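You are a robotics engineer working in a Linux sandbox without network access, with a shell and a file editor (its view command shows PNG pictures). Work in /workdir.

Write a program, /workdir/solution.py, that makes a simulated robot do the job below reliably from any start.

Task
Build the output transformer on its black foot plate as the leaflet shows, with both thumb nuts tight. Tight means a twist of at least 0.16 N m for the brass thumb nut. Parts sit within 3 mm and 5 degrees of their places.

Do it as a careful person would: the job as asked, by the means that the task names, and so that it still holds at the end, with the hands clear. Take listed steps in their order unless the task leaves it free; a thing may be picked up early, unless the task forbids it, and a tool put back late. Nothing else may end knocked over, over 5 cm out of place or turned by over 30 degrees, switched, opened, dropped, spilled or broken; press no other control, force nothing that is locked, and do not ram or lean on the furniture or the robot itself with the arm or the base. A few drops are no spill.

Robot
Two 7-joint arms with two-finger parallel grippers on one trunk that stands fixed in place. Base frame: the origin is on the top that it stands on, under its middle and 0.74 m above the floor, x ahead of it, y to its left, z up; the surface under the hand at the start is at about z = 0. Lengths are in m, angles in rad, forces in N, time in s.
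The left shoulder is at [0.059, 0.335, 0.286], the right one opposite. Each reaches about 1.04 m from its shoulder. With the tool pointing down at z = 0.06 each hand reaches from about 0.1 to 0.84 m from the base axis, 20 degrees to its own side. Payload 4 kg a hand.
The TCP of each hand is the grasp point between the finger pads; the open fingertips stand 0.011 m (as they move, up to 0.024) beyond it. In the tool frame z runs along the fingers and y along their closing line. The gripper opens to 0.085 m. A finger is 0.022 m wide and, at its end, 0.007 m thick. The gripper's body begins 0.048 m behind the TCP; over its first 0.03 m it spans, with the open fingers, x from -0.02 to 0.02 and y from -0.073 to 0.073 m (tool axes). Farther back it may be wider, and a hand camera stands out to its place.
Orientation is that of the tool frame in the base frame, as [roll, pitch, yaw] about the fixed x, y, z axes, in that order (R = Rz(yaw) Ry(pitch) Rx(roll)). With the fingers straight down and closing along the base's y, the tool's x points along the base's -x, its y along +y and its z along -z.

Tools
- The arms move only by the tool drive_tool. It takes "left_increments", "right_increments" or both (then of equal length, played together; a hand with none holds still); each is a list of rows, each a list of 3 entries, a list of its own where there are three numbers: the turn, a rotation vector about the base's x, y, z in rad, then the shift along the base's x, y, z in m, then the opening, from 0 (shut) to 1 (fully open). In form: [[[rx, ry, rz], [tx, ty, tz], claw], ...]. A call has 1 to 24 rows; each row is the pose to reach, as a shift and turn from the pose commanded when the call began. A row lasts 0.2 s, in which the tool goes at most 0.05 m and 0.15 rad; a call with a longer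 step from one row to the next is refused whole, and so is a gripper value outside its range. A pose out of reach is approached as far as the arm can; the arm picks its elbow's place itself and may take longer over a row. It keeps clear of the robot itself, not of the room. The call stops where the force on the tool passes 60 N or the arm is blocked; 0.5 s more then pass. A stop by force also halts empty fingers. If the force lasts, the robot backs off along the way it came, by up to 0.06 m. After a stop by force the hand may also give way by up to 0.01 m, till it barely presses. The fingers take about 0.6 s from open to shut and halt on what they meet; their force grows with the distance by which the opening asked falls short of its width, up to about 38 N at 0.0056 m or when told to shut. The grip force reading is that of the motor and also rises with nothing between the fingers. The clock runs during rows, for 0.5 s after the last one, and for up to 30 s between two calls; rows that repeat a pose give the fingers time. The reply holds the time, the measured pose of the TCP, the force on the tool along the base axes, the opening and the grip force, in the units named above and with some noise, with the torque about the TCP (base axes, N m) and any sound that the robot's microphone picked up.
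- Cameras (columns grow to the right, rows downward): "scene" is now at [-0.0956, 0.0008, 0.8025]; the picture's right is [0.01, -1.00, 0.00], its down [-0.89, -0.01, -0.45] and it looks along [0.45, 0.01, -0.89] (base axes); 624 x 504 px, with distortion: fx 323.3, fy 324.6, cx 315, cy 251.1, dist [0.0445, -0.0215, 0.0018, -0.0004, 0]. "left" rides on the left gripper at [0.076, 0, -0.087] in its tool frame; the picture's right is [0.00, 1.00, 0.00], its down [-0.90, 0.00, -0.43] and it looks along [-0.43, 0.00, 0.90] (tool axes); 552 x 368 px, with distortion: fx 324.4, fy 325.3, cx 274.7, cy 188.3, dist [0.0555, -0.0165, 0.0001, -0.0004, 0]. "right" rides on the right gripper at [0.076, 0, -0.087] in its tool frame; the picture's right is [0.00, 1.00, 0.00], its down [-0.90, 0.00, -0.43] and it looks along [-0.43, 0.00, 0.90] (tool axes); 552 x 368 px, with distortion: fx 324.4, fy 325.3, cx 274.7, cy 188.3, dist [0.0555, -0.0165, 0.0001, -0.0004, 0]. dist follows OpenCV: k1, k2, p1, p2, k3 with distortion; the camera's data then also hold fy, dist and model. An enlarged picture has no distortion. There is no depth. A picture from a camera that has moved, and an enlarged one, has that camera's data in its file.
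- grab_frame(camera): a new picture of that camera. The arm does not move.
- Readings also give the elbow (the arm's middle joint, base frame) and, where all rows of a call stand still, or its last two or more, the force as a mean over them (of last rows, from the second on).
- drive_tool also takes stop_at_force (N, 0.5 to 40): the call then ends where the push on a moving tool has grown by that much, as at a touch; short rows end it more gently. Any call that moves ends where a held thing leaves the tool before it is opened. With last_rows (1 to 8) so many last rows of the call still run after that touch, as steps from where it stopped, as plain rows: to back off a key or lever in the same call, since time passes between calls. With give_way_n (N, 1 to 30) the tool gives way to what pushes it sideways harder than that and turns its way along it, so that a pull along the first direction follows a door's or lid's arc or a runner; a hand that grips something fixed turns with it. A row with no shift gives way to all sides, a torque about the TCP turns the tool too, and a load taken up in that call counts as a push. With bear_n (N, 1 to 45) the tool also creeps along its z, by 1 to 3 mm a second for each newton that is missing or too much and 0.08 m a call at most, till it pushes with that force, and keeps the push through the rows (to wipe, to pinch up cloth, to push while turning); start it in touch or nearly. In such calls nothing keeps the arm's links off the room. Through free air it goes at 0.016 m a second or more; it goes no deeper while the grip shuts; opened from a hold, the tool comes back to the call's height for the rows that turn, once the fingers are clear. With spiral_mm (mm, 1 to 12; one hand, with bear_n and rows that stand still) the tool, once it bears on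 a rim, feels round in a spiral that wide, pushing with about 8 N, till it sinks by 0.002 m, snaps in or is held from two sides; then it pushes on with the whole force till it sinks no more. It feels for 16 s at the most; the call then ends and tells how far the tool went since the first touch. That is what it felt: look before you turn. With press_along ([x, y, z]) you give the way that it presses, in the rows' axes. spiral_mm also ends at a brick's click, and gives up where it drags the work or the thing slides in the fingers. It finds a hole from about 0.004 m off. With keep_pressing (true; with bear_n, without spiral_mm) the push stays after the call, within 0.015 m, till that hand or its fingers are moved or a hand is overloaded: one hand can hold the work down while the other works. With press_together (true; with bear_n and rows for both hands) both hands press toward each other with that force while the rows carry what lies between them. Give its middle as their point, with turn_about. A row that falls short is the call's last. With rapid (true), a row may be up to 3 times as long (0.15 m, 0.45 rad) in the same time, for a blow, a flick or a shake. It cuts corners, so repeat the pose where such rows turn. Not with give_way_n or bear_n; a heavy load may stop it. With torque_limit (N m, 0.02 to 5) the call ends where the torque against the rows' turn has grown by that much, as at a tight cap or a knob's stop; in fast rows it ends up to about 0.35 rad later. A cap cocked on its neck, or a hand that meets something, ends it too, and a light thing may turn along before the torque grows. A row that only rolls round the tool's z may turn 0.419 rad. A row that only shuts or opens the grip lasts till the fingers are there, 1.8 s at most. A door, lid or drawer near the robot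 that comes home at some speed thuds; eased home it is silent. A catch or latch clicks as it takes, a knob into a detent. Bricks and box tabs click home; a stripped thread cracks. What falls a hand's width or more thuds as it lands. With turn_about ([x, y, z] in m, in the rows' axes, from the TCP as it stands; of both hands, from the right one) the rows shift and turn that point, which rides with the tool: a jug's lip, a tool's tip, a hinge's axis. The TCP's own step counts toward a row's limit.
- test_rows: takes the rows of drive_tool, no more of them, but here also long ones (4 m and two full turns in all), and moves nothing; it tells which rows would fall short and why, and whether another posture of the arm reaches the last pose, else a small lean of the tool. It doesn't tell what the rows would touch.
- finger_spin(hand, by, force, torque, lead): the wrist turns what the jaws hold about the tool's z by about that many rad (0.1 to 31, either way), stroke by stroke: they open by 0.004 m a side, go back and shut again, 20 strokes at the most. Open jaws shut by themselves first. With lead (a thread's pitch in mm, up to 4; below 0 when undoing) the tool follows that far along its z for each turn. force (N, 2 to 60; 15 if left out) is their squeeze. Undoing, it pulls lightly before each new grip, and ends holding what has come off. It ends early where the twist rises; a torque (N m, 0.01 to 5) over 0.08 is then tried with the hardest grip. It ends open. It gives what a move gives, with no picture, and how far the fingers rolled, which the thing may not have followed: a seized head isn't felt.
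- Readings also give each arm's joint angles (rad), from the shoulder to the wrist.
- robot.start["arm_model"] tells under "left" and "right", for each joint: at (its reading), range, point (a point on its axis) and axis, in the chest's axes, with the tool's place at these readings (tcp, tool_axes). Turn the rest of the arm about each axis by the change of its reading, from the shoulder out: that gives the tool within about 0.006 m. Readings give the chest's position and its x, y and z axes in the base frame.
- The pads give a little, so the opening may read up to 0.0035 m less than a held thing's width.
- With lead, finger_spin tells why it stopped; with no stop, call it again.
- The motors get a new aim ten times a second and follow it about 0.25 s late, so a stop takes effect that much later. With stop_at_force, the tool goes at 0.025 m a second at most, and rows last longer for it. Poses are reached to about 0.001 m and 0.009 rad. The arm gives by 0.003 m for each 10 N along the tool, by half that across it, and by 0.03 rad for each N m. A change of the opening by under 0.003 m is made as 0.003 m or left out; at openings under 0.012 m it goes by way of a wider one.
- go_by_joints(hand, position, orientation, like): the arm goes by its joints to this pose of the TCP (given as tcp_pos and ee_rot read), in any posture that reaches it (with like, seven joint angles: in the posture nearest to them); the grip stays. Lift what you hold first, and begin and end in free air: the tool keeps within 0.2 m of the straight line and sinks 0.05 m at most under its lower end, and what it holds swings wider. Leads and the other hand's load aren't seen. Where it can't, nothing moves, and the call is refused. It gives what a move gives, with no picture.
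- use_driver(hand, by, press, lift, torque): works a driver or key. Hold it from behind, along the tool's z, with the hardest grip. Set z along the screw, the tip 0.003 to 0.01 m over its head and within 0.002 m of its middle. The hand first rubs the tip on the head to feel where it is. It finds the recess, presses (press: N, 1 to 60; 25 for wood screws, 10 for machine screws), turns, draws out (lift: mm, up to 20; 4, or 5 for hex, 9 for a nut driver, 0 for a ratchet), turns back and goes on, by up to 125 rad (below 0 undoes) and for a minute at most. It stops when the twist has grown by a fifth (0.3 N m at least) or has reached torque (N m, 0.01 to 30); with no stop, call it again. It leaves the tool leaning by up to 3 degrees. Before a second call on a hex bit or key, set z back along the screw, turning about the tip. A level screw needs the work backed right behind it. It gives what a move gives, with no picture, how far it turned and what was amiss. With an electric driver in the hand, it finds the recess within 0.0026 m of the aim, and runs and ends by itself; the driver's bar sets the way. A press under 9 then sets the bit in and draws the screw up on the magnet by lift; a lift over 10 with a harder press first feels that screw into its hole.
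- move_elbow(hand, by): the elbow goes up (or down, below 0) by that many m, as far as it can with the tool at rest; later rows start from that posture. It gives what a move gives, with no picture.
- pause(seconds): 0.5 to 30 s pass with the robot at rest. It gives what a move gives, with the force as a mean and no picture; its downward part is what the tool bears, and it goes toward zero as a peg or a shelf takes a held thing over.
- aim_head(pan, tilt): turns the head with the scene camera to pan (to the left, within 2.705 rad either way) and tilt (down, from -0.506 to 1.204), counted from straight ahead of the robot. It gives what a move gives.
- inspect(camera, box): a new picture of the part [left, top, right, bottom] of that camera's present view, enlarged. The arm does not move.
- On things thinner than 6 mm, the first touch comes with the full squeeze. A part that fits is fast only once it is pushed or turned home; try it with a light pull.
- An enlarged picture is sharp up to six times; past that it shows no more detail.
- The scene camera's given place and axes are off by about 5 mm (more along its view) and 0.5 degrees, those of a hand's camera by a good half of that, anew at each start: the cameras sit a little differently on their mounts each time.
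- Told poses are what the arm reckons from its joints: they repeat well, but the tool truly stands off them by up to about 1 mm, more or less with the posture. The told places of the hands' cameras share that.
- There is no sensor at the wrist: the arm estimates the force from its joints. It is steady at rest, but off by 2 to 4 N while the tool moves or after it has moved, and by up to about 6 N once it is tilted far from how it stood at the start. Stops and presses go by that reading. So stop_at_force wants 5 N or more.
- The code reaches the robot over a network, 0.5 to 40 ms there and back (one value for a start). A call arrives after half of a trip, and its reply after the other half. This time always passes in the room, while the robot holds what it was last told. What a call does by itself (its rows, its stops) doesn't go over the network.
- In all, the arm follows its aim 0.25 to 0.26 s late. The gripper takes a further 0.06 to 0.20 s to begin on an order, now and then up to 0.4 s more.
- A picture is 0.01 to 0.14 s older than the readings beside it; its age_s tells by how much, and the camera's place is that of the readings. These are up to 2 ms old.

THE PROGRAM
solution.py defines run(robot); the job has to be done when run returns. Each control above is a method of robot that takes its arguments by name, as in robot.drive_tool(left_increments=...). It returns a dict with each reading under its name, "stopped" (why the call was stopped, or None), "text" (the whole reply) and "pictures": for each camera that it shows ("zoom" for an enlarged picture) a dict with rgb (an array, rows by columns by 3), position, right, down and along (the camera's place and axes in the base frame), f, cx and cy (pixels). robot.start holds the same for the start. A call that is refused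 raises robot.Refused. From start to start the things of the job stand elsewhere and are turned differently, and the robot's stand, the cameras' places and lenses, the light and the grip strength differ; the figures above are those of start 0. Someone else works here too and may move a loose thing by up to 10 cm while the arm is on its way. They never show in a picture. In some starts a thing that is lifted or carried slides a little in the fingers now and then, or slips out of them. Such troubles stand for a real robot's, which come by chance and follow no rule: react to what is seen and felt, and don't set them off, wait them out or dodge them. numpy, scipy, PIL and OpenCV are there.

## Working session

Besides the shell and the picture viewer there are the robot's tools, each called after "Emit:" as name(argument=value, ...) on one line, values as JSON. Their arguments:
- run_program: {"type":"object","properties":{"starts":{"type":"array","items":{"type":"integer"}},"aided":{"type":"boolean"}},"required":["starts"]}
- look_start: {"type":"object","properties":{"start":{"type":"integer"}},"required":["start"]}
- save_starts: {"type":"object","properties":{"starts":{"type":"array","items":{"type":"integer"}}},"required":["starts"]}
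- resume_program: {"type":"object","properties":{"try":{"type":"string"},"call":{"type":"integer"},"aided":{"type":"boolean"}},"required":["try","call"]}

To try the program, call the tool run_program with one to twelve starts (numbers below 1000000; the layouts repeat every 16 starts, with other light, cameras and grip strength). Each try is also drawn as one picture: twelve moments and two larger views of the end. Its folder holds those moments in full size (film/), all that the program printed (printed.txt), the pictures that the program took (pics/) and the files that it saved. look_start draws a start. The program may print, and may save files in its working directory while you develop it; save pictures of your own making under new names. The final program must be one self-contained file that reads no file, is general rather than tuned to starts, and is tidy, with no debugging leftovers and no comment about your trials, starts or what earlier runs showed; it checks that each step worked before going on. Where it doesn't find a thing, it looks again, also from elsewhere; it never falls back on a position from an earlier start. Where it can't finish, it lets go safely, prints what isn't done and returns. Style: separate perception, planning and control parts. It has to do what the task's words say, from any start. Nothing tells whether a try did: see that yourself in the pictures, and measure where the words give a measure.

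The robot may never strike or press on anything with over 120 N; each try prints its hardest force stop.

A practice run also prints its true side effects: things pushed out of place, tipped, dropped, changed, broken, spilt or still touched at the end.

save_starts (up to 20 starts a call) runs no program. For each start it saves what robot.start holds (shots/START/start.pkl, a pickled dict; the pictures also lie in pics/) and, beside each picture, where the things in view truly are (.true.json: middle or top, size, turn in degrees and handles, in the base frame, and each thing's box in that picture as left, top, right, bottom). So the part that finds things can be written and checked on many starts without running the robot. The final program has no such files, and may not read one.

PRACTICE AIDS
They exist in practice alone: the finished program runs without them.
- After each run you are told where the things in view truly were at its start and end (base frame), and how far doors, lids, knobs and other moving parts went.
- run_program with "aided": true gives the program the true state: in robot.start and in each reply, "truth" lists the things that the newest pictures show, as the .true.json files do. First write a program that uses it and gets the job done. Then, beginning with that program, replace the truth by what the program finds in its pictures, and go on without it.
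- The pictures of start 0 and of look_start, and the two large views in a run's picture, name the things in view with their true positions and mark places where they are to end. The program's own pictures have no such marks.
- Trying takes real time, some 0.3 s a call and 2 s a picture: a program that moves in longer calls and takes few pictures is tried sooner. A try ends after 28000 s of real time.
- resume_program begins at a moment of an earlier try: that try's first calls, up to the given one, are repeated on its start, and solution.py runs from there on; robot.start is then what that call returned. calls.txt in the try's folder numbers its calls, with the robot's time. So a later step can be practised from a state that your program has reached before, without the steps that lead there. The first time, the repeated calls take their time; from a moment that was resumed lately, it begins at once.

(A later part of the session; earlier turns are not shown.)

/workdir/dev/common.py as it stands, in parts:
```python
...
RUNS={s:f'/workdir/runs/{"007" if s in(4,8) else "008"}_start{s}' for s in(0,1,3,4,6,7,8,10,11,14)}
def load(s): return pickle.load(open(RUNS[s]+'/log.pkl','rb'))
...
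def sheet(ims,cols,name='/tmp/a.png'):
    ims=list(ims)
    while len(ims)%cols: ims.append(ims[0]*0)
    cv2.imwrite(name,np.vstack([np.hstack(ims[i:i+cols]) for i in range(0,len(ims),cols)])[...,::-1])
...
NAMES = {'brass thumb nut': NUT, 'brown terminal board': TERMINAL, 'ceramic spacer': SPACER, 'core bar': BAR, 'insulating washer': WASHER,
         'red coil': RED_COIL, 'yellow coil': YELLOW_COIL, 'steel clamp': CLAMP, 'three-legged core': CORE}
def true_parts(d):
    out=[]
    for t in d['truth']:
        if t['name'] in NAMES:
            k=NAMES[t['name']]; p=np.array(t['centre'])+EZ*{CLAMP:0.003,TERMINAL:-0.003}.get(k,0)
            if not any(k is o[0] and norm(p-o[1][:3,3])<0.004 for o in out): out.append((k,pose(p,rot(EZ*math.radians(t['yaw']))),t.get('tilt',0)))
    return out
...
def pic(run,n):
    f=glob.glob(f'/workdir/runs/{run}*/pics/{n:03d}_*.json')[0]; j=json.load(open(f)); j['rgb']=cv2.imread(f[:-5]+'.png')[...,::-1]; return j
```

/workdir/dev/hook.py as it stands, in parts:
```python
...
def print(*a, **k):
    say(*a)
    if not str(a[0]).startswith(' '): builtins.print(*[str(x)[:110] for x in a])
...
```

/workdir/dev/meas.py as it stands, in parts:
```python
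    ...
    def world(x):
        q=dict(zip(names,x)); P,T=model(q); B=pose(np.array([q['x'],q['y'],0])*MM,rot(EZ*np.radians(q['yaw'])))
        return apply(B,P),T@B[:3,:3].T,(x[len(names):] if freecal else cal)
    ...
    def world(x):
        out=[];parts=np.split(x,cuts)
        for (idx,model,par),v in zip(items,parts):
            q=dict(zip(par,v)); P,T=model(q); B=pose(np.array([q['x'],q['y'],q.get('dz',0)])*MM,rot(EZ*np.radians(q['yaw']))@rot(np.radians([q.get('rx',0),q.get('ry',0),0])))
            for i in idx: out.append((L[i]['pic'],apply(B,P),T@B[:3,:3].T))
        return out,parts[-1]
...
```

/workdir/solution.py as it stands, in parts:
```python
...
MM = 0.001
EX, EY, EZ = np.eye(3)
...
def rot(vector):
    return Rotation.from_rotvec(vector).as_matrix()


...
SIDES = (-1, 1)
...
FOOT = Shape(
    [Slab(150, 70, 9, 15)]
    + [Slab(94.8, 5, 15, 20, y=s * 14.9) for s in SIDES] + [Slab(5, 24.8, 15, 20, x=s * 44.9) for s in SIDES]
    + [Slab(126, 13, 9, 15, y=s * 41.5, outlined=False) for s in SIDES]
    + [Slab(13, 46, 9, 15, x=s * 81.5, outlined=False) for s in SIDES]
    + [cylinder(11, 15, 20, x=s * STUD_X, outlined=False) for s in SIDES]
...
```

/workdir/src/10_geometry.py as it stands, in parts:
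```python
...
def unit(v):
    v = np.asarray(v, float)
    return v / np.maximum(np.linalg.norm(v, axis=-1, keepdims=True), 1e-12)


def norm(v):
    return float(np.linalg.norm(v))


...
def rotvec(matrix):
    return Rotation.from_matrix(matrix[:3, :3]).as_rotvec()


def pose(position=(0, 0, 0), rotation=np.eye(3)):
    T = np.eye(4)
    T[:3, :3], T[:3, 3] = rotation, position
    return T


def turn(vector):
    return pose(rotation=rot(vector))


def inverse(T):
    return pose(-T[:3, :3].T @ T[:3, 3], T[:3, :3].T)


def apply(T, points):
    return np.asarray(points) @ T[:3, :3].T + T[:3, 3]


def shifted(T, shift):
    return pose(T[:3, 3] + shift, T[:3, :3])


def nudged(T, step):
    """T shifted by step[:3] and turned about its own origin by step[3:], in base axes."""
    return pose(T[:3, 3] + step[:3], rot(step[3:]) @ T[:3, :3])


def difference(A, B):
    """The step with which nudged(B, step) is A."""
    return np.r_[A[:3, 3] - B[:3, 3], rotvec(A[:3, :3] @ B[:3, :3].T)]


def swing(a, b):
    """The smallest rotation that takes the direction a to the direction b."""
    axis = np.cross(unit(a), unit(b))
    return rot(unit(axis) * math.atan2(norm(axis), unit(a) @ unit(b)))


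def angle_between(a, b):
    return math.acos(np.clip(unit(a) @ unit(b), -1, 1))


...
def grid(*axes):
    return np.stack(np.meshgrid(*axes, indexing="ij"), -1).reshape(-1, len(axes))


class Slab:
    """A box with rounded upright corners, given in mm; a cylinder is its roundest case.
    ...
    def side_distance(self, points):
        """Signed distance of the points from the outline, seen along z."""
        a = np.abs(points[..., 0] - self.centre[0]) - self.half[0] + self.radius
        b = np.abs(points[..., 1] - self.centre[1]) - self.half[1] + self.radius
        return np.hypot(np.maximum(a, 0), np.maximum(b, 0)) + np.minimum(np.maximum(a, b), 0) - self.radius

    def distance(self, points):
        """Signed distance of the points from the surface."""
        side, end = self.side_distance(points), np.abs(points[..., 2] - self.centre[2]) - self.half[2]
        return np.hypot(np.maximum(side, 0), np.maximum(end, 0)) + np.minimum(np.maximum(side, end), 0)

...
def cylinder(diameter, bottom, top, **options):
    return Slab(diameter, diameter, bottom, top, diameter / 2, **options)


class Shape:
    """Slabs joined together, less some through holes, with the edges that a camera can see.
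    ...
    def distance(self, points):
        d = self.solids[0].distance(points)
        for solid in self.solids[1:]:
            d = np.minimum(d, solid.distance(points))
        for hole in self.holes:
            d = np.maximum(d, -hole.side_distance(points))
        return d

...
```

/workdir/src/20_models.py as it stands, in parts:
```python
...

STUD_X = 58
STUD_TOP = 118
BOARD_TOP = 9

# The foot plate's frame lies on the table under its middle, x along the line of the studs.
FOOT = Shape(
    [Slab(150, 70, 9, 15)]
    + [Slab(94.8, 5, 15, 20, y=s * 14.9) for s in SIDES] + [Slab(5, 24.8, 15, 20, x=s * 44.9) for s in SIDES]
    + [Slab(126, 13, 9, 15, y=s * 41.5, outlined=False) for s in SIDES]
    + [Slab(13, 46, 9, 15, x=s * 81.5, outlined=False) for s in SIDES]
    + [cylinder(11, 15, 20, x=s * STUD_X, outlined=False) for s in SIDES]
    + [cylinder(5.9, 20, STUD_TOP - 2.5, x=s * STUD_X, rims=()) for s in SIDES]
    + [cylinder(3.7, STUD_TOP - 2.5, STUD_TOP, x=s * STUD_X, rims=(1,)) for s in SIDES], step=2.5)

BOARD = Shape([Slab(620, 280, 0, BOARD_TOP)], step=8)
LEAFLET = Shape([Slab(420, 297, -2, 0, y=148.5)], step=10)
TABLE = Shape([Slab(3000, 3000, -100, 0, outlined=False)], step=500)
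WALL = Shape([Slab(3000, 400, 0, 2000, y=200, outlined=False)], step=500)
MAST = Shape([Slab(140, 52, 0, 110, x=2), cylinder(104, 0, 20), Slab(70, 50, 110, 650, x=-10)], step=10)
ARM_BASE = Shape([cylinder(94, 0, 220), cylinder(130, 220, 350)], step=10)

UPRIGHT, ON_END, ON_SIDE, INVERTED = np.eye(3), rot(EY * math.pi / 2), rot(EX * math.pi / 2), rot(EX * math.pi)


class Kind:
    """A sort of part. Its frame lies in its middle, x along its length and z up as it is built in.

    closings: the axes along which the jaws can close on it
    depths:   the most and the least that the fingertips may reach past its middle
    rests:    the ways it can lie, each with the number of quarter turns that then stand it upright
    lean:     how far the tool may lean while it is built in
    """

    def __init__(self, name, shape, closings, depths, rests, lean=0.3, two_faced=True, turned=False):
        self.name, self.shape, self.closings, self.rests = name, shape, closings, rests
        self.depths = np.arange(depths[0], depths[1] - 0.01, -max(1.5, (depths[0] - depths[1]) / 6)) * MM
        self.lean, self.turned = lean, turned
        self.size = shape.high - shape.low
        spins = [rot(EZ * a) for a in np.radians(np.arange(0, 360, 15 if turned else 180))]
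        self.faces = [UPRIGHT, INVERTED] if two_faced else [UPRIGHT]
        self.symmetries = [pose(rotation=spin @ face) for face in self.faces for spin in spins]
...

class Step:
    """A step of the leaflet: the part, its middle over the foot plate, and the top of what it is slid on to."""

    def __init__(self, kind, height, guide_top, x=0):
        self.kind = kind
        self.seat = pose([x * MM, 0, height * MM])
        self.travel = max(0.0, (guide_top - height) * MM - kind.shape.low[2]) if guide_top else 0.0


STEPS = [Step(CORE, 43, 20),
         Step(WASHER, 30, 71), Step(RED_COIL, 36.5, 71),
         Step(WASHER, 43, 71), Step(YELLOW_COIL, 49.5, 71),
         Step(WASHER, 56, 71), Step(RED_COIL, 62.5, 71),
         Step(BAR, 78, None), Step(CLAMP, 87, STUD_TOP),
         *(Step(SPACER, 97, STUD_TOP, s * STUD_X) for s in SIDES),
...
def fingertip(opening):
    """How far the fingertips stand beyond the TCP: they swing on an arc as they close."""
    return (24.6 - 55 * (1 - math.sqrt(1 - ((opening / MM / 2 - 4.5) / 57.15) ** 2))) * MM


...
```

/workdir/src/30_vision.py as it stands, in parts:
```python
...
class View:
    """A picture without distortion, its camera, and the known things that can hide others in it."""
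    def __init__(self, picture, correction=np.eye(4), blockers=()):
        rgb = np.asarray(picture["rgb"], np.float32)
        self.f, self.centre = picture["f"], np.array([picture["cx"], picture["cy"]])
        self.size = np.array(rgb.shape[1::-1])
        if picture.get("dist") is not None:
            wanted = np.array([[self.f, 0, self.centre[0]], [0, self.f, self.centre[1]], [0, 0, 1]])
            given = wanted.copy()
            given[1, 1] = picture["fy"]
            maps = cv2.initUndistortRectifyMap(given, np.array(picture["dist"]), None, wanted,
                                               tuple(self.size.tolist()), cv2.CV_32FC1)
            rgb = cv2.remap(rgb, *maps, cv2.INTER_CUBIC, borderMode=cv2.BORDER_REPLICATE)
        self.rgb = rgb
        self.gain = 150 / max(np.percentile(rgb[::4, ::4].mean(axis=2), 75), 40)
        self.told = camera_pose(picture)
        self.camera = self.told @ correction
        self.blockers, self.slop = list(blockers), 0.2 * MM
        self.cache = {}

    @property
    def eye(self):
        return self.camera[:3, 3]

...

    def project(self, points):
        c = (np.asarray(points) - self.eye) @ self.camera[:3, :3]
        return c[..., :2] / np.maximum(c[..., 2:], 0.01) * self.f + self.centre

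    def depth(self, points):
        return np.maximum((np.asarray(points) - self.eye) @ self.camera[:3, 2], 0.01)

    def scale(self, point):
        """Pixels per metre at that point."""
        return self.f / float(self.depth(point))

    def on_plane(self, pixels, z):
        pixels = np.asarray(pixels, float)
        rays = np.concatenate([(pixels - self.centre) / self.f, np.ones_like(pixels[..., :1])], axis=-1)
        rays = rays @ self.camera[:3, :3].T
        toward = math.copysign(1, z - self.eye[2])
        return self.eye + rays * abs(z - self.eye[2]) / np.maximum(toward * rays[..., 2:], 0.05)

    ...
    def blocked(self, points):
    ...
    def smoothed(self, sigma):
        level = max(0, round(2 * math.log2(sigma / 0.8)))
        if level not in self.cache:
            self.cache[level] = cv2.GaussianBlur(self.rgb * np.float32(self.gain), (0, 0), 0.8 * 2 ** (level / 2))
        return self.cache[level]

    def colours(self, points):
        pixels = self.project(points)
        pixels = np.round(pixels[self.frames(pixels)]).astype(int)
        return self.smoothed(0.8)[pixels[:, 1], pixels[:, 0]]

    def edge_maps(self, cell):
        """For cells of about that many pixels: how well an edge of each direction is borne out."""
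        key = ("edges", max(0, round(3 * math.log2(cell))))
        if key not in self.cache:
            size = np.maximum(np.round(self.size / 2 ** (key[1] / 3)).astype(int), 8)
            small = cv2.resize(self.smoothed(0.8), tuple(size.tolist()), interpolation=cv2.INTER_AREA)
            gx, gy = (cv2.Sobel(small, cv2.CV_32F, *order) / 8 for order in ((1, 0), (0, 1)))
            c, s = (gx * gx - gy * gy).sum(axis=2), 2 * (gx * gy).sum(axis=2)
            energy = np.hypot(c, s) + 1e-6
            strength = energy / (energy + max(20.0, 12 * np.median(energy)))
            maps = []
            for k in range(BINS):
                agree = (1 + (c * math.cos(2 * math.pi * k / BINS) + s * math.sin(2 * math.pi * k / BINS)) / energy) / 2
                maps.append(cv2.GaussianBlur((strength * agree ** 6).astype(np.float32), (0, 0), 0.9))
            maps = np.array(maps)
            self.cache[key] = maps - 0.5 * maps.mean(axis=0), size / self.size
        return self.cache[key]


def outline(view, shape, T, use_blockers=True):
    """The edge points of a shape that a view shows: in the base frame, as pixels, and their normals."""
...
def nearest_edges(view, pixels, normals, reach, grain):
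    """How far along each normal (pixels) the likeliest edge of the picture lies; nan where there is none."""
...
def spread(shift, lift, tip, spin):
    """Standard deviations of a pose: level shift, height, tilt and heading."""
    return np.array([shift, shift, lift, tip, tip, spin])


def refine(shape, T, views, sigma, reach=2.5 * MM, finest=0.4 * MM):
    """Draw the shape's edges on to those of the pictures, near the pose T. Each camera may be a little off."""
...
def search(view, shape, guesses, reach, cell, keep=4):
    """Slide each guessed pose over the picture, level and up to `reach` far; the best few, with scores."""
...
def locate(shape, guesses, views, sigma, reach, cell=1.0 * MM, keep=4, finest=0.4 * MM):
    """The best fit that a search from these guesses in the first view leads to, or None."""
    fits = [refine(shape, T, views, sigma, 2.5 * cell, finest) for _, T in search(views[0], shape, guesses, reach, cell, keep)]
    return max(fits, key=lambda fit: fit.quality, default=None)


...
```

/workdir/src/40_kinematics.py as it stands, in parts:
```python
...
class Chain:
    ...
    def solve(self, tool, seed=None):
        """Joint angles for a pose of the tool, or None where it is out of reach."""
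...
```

View /tmp/a.png

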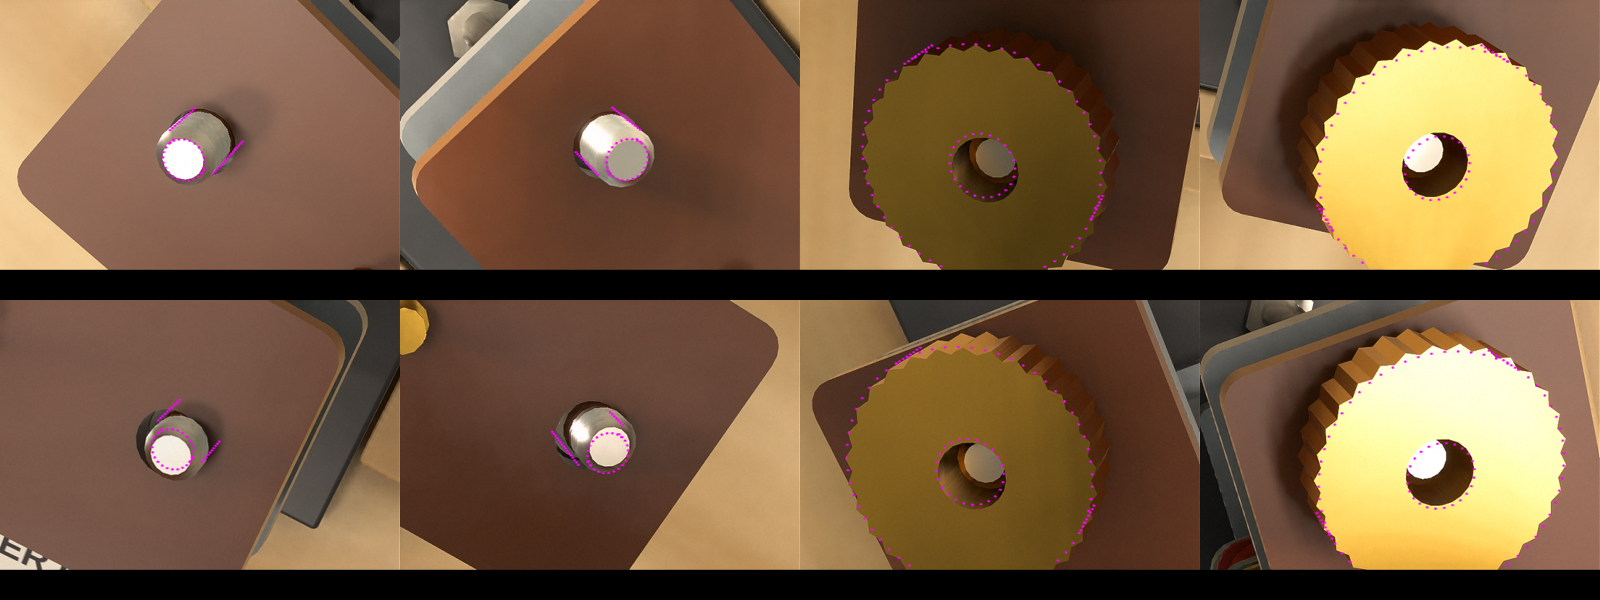

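```bash
cd /workdir && cat > /tmp/n.py <<'E'
exec(open('/workdir/dev/common.py').read())
CL=nudged(np.eye(4),np.array([-0.32,0.01,-1.04,-1.94,0.19,1.51])*1e-3); CR=nudged(np.eye(4),np.array([-0.35,1.74,3.27,5.25,1.69,1.73])*1e-3)
foot=pose([.3,-.005,0],rot(EZ*-np.pi/2))
def tri(vs,ps):
    A=np.zeros((3,3));b=np.zeros(3)
    for v,p in zip(vs,ps):
        d=unit(p-v.eye); M=np.eye(3)-np.outer(d,d); A+=M; b+=M@v.eye
    return np.linalg.solve(A,b)
def circle(v,c,r0,reach):
    c=c.copy(); r=r0
    for it,re in enumerate(np.geomspace(reach,0.25e-3,8)):
        a=np.linspace(0,2*np.pi,90,endpoint=False); n=np.column_stack([np.cos(a),np.sin(a),0*a]); u=v.project(c+r*n); nn=unit(v.project(c+(r+1e-4)*n)-u)
        o=nearest_edges(v,u,nn,re*v.scale(c),0); ok=np.isfinite(o); P=v.on_plane(u[ok]+o[ok,None]*nn[ok],c[2])
        x=least_squares(lambda x:np.linalg.norm(P[:,:2]-x[:2],axis=1)-x[2],np.r_[c[:2],r],loss='cauchy',f_scale=1e-4,x_scale=1e-3).x; c[:2]=x[:2]; r=x[2]
    return c,r
for ns,C,x,z,r in(((529,531),CR,-58,.120,1.9e-3),((572,574),CL,58,.120,1.9e-3),((554,556),CR,-58,.124,3.2e-3),((596,598),CL,58,.124,3.2e-3)):
    vs=[View(pic('014',n),C) for n in ns]; cs=[circle(v,apply(foot,[x*1e-3,0,z]),r,0.9e-3) for v in vs]
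    p=tri(vs,[c for c,_ in cs]); print(p*1e3,'dia',[round(2e3*r*(v.eye[2]-p[2])/(v.eye[2]-z),2) for (c,r),v in zip(cs,vs)],'eyes',vs[0].eye*1e3,vs[1].eye*1e3,'drot',rotvec(vs[0].camera[:3,:3]@vs[1].camera[:3,:3].T)*1e3,[pic('014',n)['age_s'] for n in ns])
E
python /tmp/n.py
```

```text
[299.92  53.39 119.68] dia [np.float64(3.98), np.float64(3.95)] eyes [348.35  50.64 259.4 ] [294.95 101.55 261.29] drot [0.41 0.76 1.73] [0.117, 0.134]
[300.21 -63.07 119.19] dia [np.float64(4.46), np.float64(3.79)] eyes [348.53 -78.5  261.54] [314.23 -15.71 261.94] drot [-9.08 -1.16 -1.39] [0.117, 0.123]
[299.4   54.74 121.01] dia [np.float64(6.55), np.float64(6.53)] eyes [275.67  15.04 249.68] [342.96  28.94 248.39] drot [-0.81 -2.97 -0.73] [0.117, 0.133]
[299.96 -63.09 122.57] dia [np.float64(6.5), np.float64(6.48)] eyes [258.66 -81.72 253.34] [ 323.56 -107.42  254.54] drot [-2.11 -1.39 -0.31] [0.122, 0.128]
```

```bash
cd /workdir && cat > /tmp/m.py <<'E'
exec(open('/tmp/n.py').read().split('for ns,C,x,z,r in')[0])
ns=sorted(int(f.split('/')[-1][:3]) for f in glob.glob('/workdir/runs/014_start2/pics/*zoom.json'))[:10]; ims=[]
for nn,C in((ns[:5],CL),(ns[5:],CR)):
    vs=[View(pic('014',n),C) for n in nn]
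    PL=Shape(FOOT.solids[:5],step=2.5); f=refine(PL,foot,vs,spread(2e-3,2e-3,.002,.02)); print('plate',f.T[:3,3]*1e3,f.quality)
    for x in(-58,58):
        cs=[circle(v,apply(f.T,[x*1e-3,0,.1185]),1.95e-3,0.6e-3) for v in vs]
        print(apply(inverse(f.T),tri(vs,[c for c,_ in cs]))*1e3,np.array([r for _,r in cs])*2e3)
    for v in vs:
        p=apply(f.T,[.058,0,.116]); u=v.project(p); k=300/(0.016*v.scale(p))
        im=cv2.warpAffine(np.clip(v.rgb,0,255).astype(np.uint8),np.array([[k,0,150-u[0]*k],[0,k,150-u[1]*k]]),(300,300),flags=cv2.INTER_CUBIC)
        for q in outline(v,FOOT,f.T)[1]: cv2.circle(im,tuple(np.round((q-u)*k+150).astype(int).tolist()),1,MAG,-1)
        ims.append(im)
sheet(ims,5)
E
python /tmp/m.py
```

```text
plate [300.41  -5.58   0.26] 0.6988270904275444
[-58.07   0.28 117.6 ] [4.14 3.96 3.59 3.91 3.84]
[ 57.79   0.24 117.56] [4.1  3.64 3.93 3.82 3.68]
plate [299.58  -4.77   0.52] 0.7537196554424432
[-57.99   0.19 117.74] [3.76 3.84 3.61 3.91 4.14]
[ 58.44   0.67 117.5 ] [3.69 3.91 9.48 4.21 3.77]
```

View /tmp/a.png

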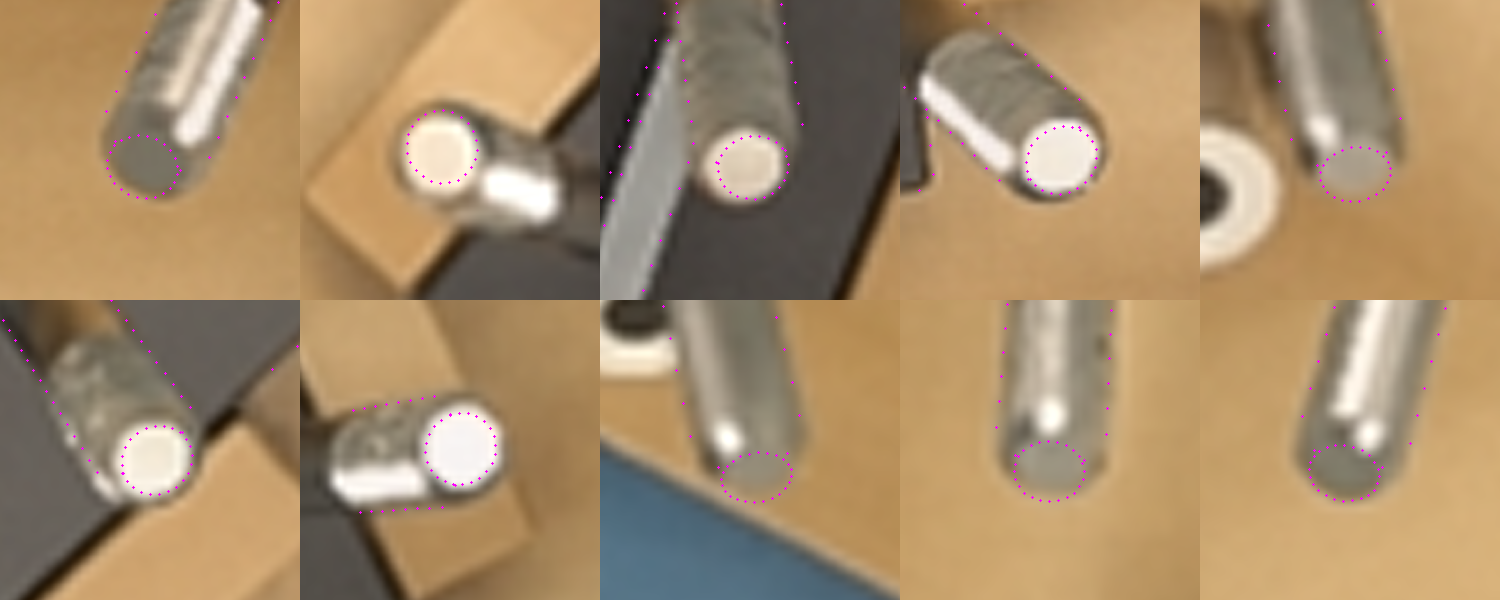

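```bash
cd /workdir && python - <<'E'
p='src/20_models.py'; s=open(p).read()
a=s.index("STUD_X = 58"); b=s.index("class Step:")
s=s[:a]+'''STUD_X = 58
STUD_TOP = 118
PITCH = 1.0
BOARD_TOP = 9

# The foot plate's frame lies on the table under its middle, x along the line of the studs.
FOOT = Shape(
    [Slab(150, 70, 9, 15)]
    + [Slab(94.8, 5, 15, 20, y=s * 14.9) for s in SIDES] + [Slab(5, 24.8, 15, 20, x=s * 44.9) for s in SIDES]
    + [Slab(126, 13, 9, 15, y=s * 41.5, outlined=False) for s in SIDES]
    + [Slab(13, 46, 9, 15, x=s * 81.5, outlined=False) for s in SIDES]
    + [cylinder(11, 15, 20, x=s * STUD_X, outlined=False) for s in SIDES]
    + [cylinder(5.85, 20, STUD_TOP - 2, x=s * STUD_X, rims=()) for s in SIDES]
    + [cylinder(3.9, STUD_TOP - 2, STUD_TOP, x=s * STUD_X, rims=(1,)) for s in SIDES], step=2.5)

# The kit board's frame lies on the table under its middle, x to the right and y away from the robot.
BOARD = Shape([Slab(620, 280, 0, BOARD_TOP)], step=8)
FOOT_POCKET = pose([0, -60 * MM, 0])
BEYOND_MAT = Shape([Slab(100, 1200, 0, 70, x=-435), Slab(600, 1200, 0, 135, x=-785), Slab(270, 1200, 0, 45, x=520)], step=20)
WALL = Shape([Slab(400, 3000, 0, 2000, x=860, outlined=False)], step=500)

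LEAFLET = Shape([Slab(420, 297, -2, 0, y=148.5), Slab(420, 20, -16, -2, y=10, outlined=False)], step=10)
LEAFLET_LEAN, LEAFLET_FOOT = 1.035, 13 * MM
TABLE = Shape([Slab(3000, 3000, -100, 0, outlined=False)], step=500)
MAST = Shape([Slab(140, 52, 0, 110, x=2), cylinder(104, 0, 20), Slab(70, 50, 110, 650, x=-10)], step=10)
ARM_BASE = Shape([cylinder(94, 0, 220), cylinder(130, 220, 350)], step=10)

UPRIGHT, ON_END, ON_SIDE, INVERTED = np.eye(3), rot(EY * math.pi / 2), rot(EX * math.pi / 2), rot(EX * math.pi)

# Colours as log(red / green), log(green / blue) and how far they may stray with the light.
GREY, RED, YELLOW, BROWN = (0.03, 0.1, 0.27), (0.95, 0.15, 0.45), (0.25, 1.1, 0.5), (0.55, 0.5, 0.25)


class Kind:
    """A sort of part. Its frame lies in its middle, x along its length and z up as it is built in.

    closings: the axes along which the jaws can close on it
    depths:   the most and the least that the fingertips may reach past its middle
    rests:    the ways it can lie, each with the number of quarter turns that then stand it upright
    lean:     how far the tool may lean while it is built in
    thin:     whether, lying flat, it has to be taken with the fingertips on the surface
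    """

    def __init__(self, name, colour, shape, closings, depths, rests, lean=0.3, two_faced=True, turned=False, thin=False):
        self.name, self.colour, self.shape, self.closings, self.rests = name, colour, shape, closings, rests
        self.depths = np.linspace(*depths, min(7, 1 + round((depths[0] - depths[1]) / 1.5))) * MM
        self.lean, self.turned, self.thin = lean, turned, thin
        self.size = shape.high - shape.low
        spins = [rot(EZ * a) for a in np.radians(np.arange(0, 360, 15 if turned else 180))]
        faces = [UPRIGHT, INVERTED] if two_faced else [UPRIGHT]
        self.symmetries = [pose(rotation=spin @ face) for face in faces for spin in spins]
        cells = grid(*[np.linspace(a + 0.9 * MM, b - 0.9 * MM, count) for a, b, count in zip(shape.low, shape.high, (12, 9, 6))])
        self.inside = cells[shape.distance(cells) < -0.8 * MM]

    def turns_left(self, T):
        """How many quarter turns a part that lies like this is from upright."""
        ups = np.array([S[:3, :3].T @ T[2, :3] for S in self.symmetries])
        return max(self.rests, key=lambda rest: (ups @ rest[0][2]).max())[1]

    def nearest(self, T, other):
        """Of the poses that look the same as T, the one most like another."""
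        alike = max((T @ S for S in self.symmetries), key=lambda P: np.trace(P[:3, :3].T @ other[:3, :3]))
        return pose(T[:3, 3], swing(other[:3, 2], alike[:3, 2]) @ other[:3, :3]) if self.turned else alike

    def height(self, rotation):
        """How high its middle lies over a level surface."""
        return float(-(self.shape.skin @ rotation[2]).min())


BOBBIN = Shape([Slab(54, 48, 4, 5.5, 5), Slab(52, 46, -4, 4, 5, outlined=False), Slab(54, 48, -5.5, -4, 5)],
               [Slab(29.2, 25.2, -5.5, 5.5)])
STUD_HOLES = [cylinder(6.9, -2, 2, x=s * STUD_X) for s in SIDES]

CORE = Kind("core", GREY,
            Shape([Slab(84, 24, -28, -14), Slab(28, 24, -14, 28)] + [Slab(14, 24, -14, 28, x=s * 35) for s in SIDES]),
            (EY, EZ), (4, -14), [(UPRIGHT, 0), (ON_END, 1), (ON_SIDE, 2), (INVERTED, 2)], two_faced=False)
WASHER = Kind("washer", GREY, Shape([Slab(54, 48, -1, 1, 5)], [Slab(29.2, 25.2, -1, 1)]),
              (EY, EX), (5, -0.6), [(UPRIGHT, 0)], thin=True)
RED_COIL, YELLOW_COIL = (Kind(name, colour, BOBBIN, (EY, EX), (4, -2), [(UPRIGHT, 0), (ON_END, 1), (ON_SIDE, 1)])
                         for name, colour in (("red coil", RED), ("yellow coil", YELLOW)))
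BAR = Kind("core bar", GREY, Shape([Slab(84, 24, -7, 7)]), (EY, EZ), (5, -4), [(UPRIGHT, 0), (ON_END, 1), (ON_SIDE, 2)])
CLAMP = Kind("clamp", GREY,
             Shape([Slab(140, 34, -2, 2, 3)] + [Slab(80, 3.5, -8, -2, y=s * 15, outlined=False) for s in SIDES], STUD_HOLES, 2.5),
             (EY,), (6.5, 2), [(UPRIGHT, 0)], two_faced=False)
SPACER = Kind("spacer", GREY, Shape([cylinder(14, -8, 8)], [cylinder(6.8, -8, 8)], 1.0),
              (EY,), (6, -1.5), [(UPRIGHT, 0), (ON_SIDE, 1)], lean=0.85, turned=True)
TERMINAL = Kind("terminal board", BROWN,
                Shape([Slab(140, 36, -2, 2, 3)] + [cylinder(5, 2, 8, x=x, outlined=False) for x in range(-35, 36, 14)], STUD_HOLES, 2.5),
                (EY,), (7.5, 0.4), [(UPRIGHT, 0)], two_faced=False, thin=True)
NUT = Kind("thumb nut", YELLOW, Shape([cylinder(23.2, -3, 7), cylinder(12, -7, -3)], [cylinder(6.5, -7, 7)], 1.2, 0.45),
           (EY,), (-1, -2.5), [(UPRIGHT, 0), (ON_SIDE, 1), (INVERTED, 2)], lean=0.05, two_faced=False, turned=True)

# The wooden stands on the kit board: what each is for, its shape and its place.
STANDS = ([(WASHER, Shape([Slab(50, 34, BOARD_TOP, 23)]), pose([0.262, y, 0])) for y in (-0.085, 0, 0.085)]
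          + [(kind, Shape([Slab(90, 18, BOARD_TOP, 23)]), pose([x, 0.075, 0])) for kind, x in ((CLAMP, -0.09), (TERMINAL, 0.09))])


'''+s[b:]
open(p,'w').write(s)

p='src/30_vision.py'; s=open(p).read()
s=s.replace('''        self.blockers, self.slop = list(blockers), 0.2 * MM
        self.cache = {}
''','''        self.blockers, self.slop = list(blockers), 0.2 * MM
        self.cache, self.unexplained = {}, np.ones(rgb.shape[:2], np.float32)
''')
s=s.replace('''    def project(self, points):''','''    def without(self, known):
        """The same picture, with known things taken as hiding others and left out of searches."""
        view = copy.copy(self)
        view.blockers, view.cache, view.unexplained = self.blockers + list(known), {}, self.unexplained.copy()
        for shape, T in view.blockers:
            for solid in shape.solids:
                rim = solid.rim(3 * MM)
                points = apply(T, np.vstack([rim[0] + 2 * MM * rim[1] + s * solid.half[2] * EZ for s in SIDES]))
                if self.depth(points).min() > 0.02:
                    cv2.fillConvexPoly(view.unexplained, cv2.convexHull(self.project(points).astype(np.int32)), 0)
        return view

    def project(self, points):''')
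s=s.replace('''        return self.smoothed(0.8)[pixels[:, 1], pixels[:, 0]]
''','''        return self.rgb[pixels[:, 1], pixels[:, 0]]
''')
s=s.replace('''            strength = energy / (energy + max(20.0, 12 * np.median(energy)))
''','''            strength = energy / (energy + max(20.0, 12 * np.median(energy)))
            strength *= cv2.resize(self.unexplained, tuple(size.tolist()), interpolation=cv2.INTER_AREA)
''')
open(p,'w').write(s)
E
cat > src/35_world.py <<'E'


# ======================================================================================
# Perception: where the parts are
# ======================================================================================

LOOSE = spread(0.01, 0.006, 0.15, 0.2)
HELD = np.array([4 * MM, 1.2 * MM, 2 * MM, 0.015, 0.1, 0.015])
SURE, LIKELY = 0.7, 0.5


class Thing:
    """Something with a place, and the room to be left round it."""

    def __init__(self, shape, T, margin=0.0):
        self.shape, self.T, self.margin = shape, T, margin


class Part(Thing):
    def __init__(self, kind, T):
        super().__init__(kind.shape, T, 1.5 * MM)
        self.kind = kind


class World:
    """What has been seen of the bench. The foot plate comes first among the things that are built."""

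    def __init__(self):
        self.table, self.mast = Thing(TABLE, pose()), Thing(MAST, pose(), 0.015)
        self.board = self.foot = self.clutter = None
        self.surfaces, self.furniture = [self.table], [self.mast]
        self.stands, self.loose, self.built = [], [], []

    def furnish(self, board, leaflets):
        self.board, self.clutter = Thing(BOARD, board), Thing(BEYOND_MAT, board)
        self.surfaces = [self.table, self.board]
        self.stands = [Thing(shape, board @ T) for _, shape, T in STANDS]
        self.furniture = [self.mast, self.clutter, Thing(WALL, board, 0.02)] + [Thing(LEAFLET, T, 4 * MM) for T in leaflets]

    def things(self, besides=None):
        everything = self.surfaces + self.furniture + self.stands + self.built + self.loose
        return [thing for thing in everything if thing is not besides]

    def blockers(self, besides=None):
        return [(thing.shape, thing.T) for thing in self.built + self.loose if thing is not besides]

    def missing(self):
        """How many parts of each kind are neither built in nor known to lie anywhere."""
        known = collections.Counter(part.kind for part in self.built[1:] + self.loose)
        return collections.Counter(step.kind for step in STEPS) - known

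    def past_board(self, point):
        """How far a point lies beyond the board's rim (negative on the board), and the way outward there."""
        local = apply(inverse(self.board.T), point)
        beyond = np.abs(local[:2]) - BOARD.high[:2]
        axis = int(beyond.argmax())
        return float(beyond[axis]), self.board.T[:3, axis] * math.copysign(1, local[axis])

    def floor(self, point):
        """The height of the level surface under a point."""
        tops = [s.shape.high[2] for s in self.stands if s.shape.solids[0].side_distance(apply(inverse(s.T), point)) < 0]
        return max(tops, default=BOARD_TOP * MM if self.past_board(point)[0] < 0 else 0.0)


@functools.cache
def attitudes(kind, thoroughness):
    """Orientations to look for: 0 upright, 1 every way in which the part can lie level, 2 any way at all."""
    rests = [rest for rest, _ in kind.rests[:None if thoroughness else 1]]
    step = np.clip(4.5 * MM / kind.shape.reach, 0.06, 0.3) * (1.5 if thoroughness == 2 else 1)
    if thoroughness == 2:
        ups = unit(grid(*[[-1, -0.4, 0, 0.4, 1]] * 3))
        rests = [swing(up + 1e-6 * EX, EZ) for up in ups if norm(up) > 0.5]
    found = []
    for rest in rests:
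        alike = np.array([rest @ S[:3, :3] for S in kind.symmetries])
        if all((alike[:, 2] @ other[2]).max() < 0.95 for other, _ in found):
            period = 2 * math.pi / (np.abs(alike[:, 2] - rest[2]).max(axis=1) < 0.01).sum()
            found.append((rest, np.arange(0, period, step) if period > 1 else [0.0]))
    return [rot(EZ * spin) @ rest for rest, spins in found for spin in spins]


def lying(kind, R, point, floor):
    return pose([*point[:2], floor + kind.height(R)], R)


def resting_poses(kind, point, world):
    """Ways in which a part with its middle over that point can lie: level, or aslant on the board's rim."""
    beyond, outward = world.past_board(point)
    poses = []
    for R in attitudes(kind, 1):
        reach = float((kind.shape.skin @ R.T @ outward).max())
        floors = {world.floor(point)} | ({0.0, BOARD_TOP * MM} if abs(beyond) < reach else set())
        poses += [lying(kind, R, point, floor) for floor in floors]
        if -0.01 < beyond < reach + 0.01:
            for run in (1.8 * reach, 1.0 * reach):
                poses.append(lying(kind, rot(np.cross(EZ, outward) * math.asin(min(BOARD_TOP * MM / run, 0.8))) @ R, point, 0))
    return poses


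def merit(kind, fit, view):
    """A fit's quality, lessened where little of the part shows or its colour is wrong."""
    shown = len(outline(view, kind.shape, fit.T)[0]) / max(1, len(outline(view, kind.shape, fit.T, use_blockers=False)[0]))
    points = apply(fit.T, kind.inside)
    colours = view.colours(points[~view.blocked(points)])
    colours = colours[colours.max(axis=1) < 245]
    stray = 1.0
    if len(colours) > 0.1 * len(points):
        red, green, blue = np.maximum(np.median(colours, axis=0), 1)
        stray = math.hypot(math.log(red / green) - kind.colour[0], math.log(green / blue) - kind.colour[1]) / kind.colour[2]
    return fit.quality * min(1.0, shown / 0.6) - 0.5 * max(0.0, stray - 1)


def levelled(kind, fit, views, world):
    """The fit again with the part lying level, if the pictures allow that."""
    up = fit.T[2, :3]
    axis = np.eye(3)[np.abs(up).argmax()]
    if kind.turned and not axis[2]:
        axis = unit(up * [1, 1, 0])
    R = swing(fit.T[:3, :3] @ axis * np.sign(axis @ up), EZ) @ fit.T[:3, :3]
    if angle_between(R[2], up) > 0.05 + 1.5 * MM / kind.shape.reach:
        return fit
    height = world.floor(fit.T[:3, 3]) + kind.height(R)
    lift = 0.7 * MM if abs(height - fit.T[2, 3]) < 5 * MM else 6 * MM
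    level = pose(views[0].on_plane(views[0].project(fit.T[:3, 3]), height) if lift < MM else fit.T[:3, 3], R)
    again = refine(kind.shape, level, views, spread(5 * MM, lift, 0.003, 0.1), 1.5 * MM)
    return again if again.quality > fit.quality - 0.06 else fit


def follow(kind, T, views, world, reach=0.015):
    """Find a part near where it was last seen; the newest picture comes first. None if it isn't there."""
    best, best_merit = None, LIKELY
    for guesses in (lambda: [nudged(T, np.r_[0, 0, 0, EZ * a]) for a in (0, -0.1, 0.1)],
                    lambda: resting_poses(kind, T[:3, 3], world),
                    lambda: [pose(T[:3, 3], R) for R in attitudes(kind, 2)]):
        fit = locate(kind.shape, guesses(), views, LOOSE, reach, keep=5)
        if fit is not None and merit(kind, fit, views[0]) > best_merit:
            best, best_merit = fit, merit(kind, fit, views[0]) + 0.02
        if best_merit > SURE:
            break
    if best is not None:
        best = levelled(kind, best, views, world)
        best.T = kind.nearest(best.T, T)
    return best


def find_in_hand(kind, expected, views):
    """Find a held part in pictures reckoned in the tool's frame. It may have slid or swung between the pads."""
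    best = refine(kind.shape, expected, views, HELD, 2.0 * MM)
    if best.quality < SURE:
        pivot = pose(EZ * (fingertip(kind.size[1]) - 4 * MM))
        guesses = [shifted(pivot @ turn(EY * a) @ inverse(pivot) @ expected, EZ * z * MM)
                   for a in np.radians(np.arange(-48, 49, 4)) for z in (-3, 0, 3, 6, 10)]
        other = locate(kind.shape, guesses, views, HELD, 0.012, keep=6)
        best = other if other is not None and other.quality > best.quality + 0.03 else best
    return best


def fit_against(part, base, views):
    """Fit a part with each camera set right by a known thing beside it, which makes heights exact."""
    settled = []
    for view in views:
        view = copy.copy(view)
        seen = refine(base.shape, base.T, [view.without([(part.shape, part.T)])], spread(3 * MM, 0.01 * MM, 1e-4, 0.01))
        view.camera, view.slop = shifted(view.camera, base.T[:3, 3] - seen.T[:3, 3]), 0.02 * MM
        settled.append(view)
    guesses = [shifted(part.T, EZ * z * MM) for z in (-3, 0, 3, 6)]
    return locate(part.shape, guesses, settled, spread(2 * MM, 5 * MM, 0.03, 0.02), 5 * MM)
E
cat > src/37_survey.py <<'E'


# ======================================================================================
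# Perception: searching the bench
# ======================================================================================

BENCH = spread(0.02, 0.02, 0.02, 0.05)


def find_board(view):
    places = grid(np.arange(0.2, 0.56, 0.07), np.arange(-0.35, 0.36, 0.07), np.arange(-0.3, 0.31, 0.05) - math.pi / 2)
    fit = locate(BOARD, [pose([x, y, 0], rot(EZ * a)) for x, y, a in places], [view],
                 spread(0.02, 0.006, 0.01, 0.05), 0.04, 0.006, 10, 0.003)
    return fit.T if fit is not None and fit.quality > LIKELY else None


def find_leaflets(view, board):
    """The leaflets that lean behind the board and beside it."""
    fits = []
    for x in np.arange(-0.75, 0.2, 0.15):
        guesses = [board @ pose([x, 0.16, LEAFLET_FOOT], rot(EZ * a) @ rot(EX * LEAFLET_LEAN)) for a in np.arange(-0.3, 0.31, 0.03)]
        fits.append(locate(LEAFLET, guesses, [view], np.array([0.02, 0.02, 0.002, 0.01, 0.01, 0.05]), 0.09, 0.006, 2, 0.003))
    found = []
    for fit in sorted(filter(None, fits), key=lambda fit: -fit.quality):
        if fit.quality > 0.6 and all(norm(fit.T[:3, 3] - T[:3, 3]) > 0.35 for T in found):
            found.append(fit.T)
    return found


def find_foot(view, expected, reach):
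    guesses = [nudged(expected, np.r_[EZ * z, EZ * a]) for z in (-0.006, 0, 0.006) for a in (-0.03, 0, 0.03)]
    fit = locate(FOOT, guesses, [view], BENCH, reach, keep=3, finest=0.5 * MM)
    return fit if fit is not None and fit.quality > LIKELY else None


class Patch:
    """A level rectangle of the bench, given by its frame and half its sides."""

    def __init__(self, T, half):
        self.T, self.half = T, np.array(half)
        self.middle = T[:3, 3]
        self.corners = apply(T, grid(SIDES, SIDES, [0]) * [*half, 0])

    def split(self, columns, rows):
        half = self.half / [columns, rows]
        middles = (2 * grid(range(columns), range(rows)) + 1) * half - self.half
        return [Patch(self.T @ pose([x, y, 0]), half) for x, y in middles]


def spot(kind, view, window, world, thoroughness):
    """The likeliest poses of a part within a small patch, each with a score."""
    floors = {world.floor(point) for point in (window.middle, *window.corners)} - {stand.shape.high[2] for stand in world.stands}
    floor = np.mean(list(floors or [BOARD_TOP * MM]))
    guesses = [lying(kind, R, window.middle, floor) for R in attitudes(kind, thoroughness)]
    cell = np.clip(kind.shape.reach / 16, 1.2 * MM, 2.5 * MM)
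    return search(view, kind.shape, guesses, window.half.max() + 0.008, cell, keep=2)


def pick_out(sights, world, thoroughness, least):
    """Add missing parts to the world from views, each given with the windows to be searched in it."""
    sights = [(view.without(world.blockers()), windows) for view, windows in sights]
    candidates = []
    for kind, count in world.missing().items():
        leads = sorted(((score, T, view) for view, windows in sights for window in windows
                        for score, T in spot(kind, view, window, world, thoroughness)), key=lambda lead: -lead[0])
        tried = []
        for _, T, view in leads:
            if len(tried) < 2 * count + 8 and sum(norm(T[:3, 3] - p) < kind.size[1] / 2 for p in tried) < 2:
                tried.append(T[:3, 3])
                on_floor = view.on_plane(view.project(T[:3, 3]), world.floor(T[:3, 3]) + kind.height(T[:3, :3]))
                fit = levelled(kind, refine(kind.shape, pose(on_floor, T[:3, :3]), [view], LOOSE, 4 * MM), [view], world)
                candidates.append((merit(kind, fit, view), Part(kind, fit.T)))
    admit(candidates, world, least)


def admit(candidates, world, least):
    """Add the best of these parts to the world, as far as they are missing and their places are free."""
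    for worth, part in sorted(candidates, key=lambda item: -item[0]):
        others = world.built + world.loose
        if worth > least and world.missing()[part.kind] and not any(overlaps(part, other) for other in others):
            world.loose.append(part)


def overlaps(part, other):
    """Whether a part would have to lie inside another thing, or in its very place."""
    inside = other.shape.distance(apply(inverse(other.T) @ part.T, part.kind.inside)) < 0
    return inside.mean() > 0.15 or (other.shape is part.shape and norm(part.T[:3, 3] - other.T[:3, 3]) < part.kind.size[2] / 2)
E
cat > dev/surv.py <<'E'
exec(open('/workdir/dev/common.py').read())
ims=[]
for s in [int(a) for a in sys.argv[1:]] or RUNS:
    d=load(s); B=pose(d['B'],rot(EZ*-np.pi/2)); L=d['log']; t=time.time()
    for tag in('wide0','wide'):
        v=View([l for l in L if l['tag']==tag][0]['pic']); b=find_board(v); print(s,tag,None if b is None else difference(b,B)*1e3,end=' ')
    fb=refine(BOARD,B,[v],BENCH,0.015,0.003); C=B@inverse(fb.T); v.camera=C@v.camera
    lf=find_leaflets(v,B); print([ (apply(inverse(B),T[:3,3])*1e3).round() for T in lf],'%.1fs'%(time.time()-t))
    w=World(); w.furnish(B,lf); w.foot=Thing(FOOT,B@FOOT_POCKET); w.built.append(w.foot)
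    tiles=[View(l['pic']) for l in L if l['tag']=='tile']
    for x in tiles: x.camera=C@x.camera
    wins=Patch(B@pose([0,-.075,0]),(.42,.345)).split(9,6); sights=[(x,[]) for x in tiles]
    for win in wins:
        i=np.argmin([np.abs((x.project(win.middle)-x.size/2)/x.size).max() for x in tiles]); sights[i][1].append(win)
    for th in (0,0,1,2):
        t=time.time(); m=dict(w.missing())
        if m: pick_out(sights,w,th,SURE); print('  pass',th,'%.1fs'%(time.time()-t),'missing',{k.name:n for k,n in w.missing().items()})
    tp=true_parts(d)
    for p in w.loose:
        e=min([(norm(p.T[:3,3]-T[:3,3]),tilt) for k,T,tilt in tp if k is p.kind]+[(9,0)])
        if e[0]>0.004 or abs(math.degrees(math.acos(min(1,abs(p.T[2,2]))))-min(e[1],180-e[1]))>6: print('   off',p.kind.name,p.T[:3,3]*1e3,'%.1f mm'%(e[0]*1e3),'tilt %.0f true %d'%(math.degrees(math.acos(min(1,p.T[2,2]))),e[1]))
    for k,T,tilt in tp:
        if not any(p.kind is k and norm(p.T[:3,3]-T[:3,3])<0.015 for p in w.loose): print('   not found',k.name,T[:3,3]*1e3,tilt)
E
python -c "
exec(open('/workdir/dev/common.py').read())
for k in NAMES.values(): print(k.name,[len(attitudes(k,t)) for t in range(3)],len(k.inside),k.depths*1e3)"; time python dev/surv.py 0 1
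```

```text
thumb nut [1, 27, 104] 242 [-1.  -2.5]
terminal board [51, 51, 2924] 210 [7.5  6.08 4.66 3.24 1.82 0.4 ]
spacer [1, 12, 43] 216 [ 6.   4.5  3.   1.5  0.  -1.5]
core bar [31, 93, 903] 648 [ 5.   3.5  2.   0.5 -1.  -2.5 -4. ]
washer [26, 26, 731] 444 [ 5.   3.6  2.2  0.8 -0.6]
red coil [26, 78, 754] 160 [ 4.   2.5  1.  -0.5 -2. ]
yellow coil [26, 78, 754] 160 [ 4.   2.5  1.  -0.5 -2. ]
clamp [51, 51, 2924] 204 [6.5 5.  3.5 2. ]
core [37, 220, 2108] 504 [  4.   1.  -2.  -5.  -8. -11. -14.]
Still running in the background as job /tmp/bash_jobs.1000/8297039fc5d3 (pid 2973).
```

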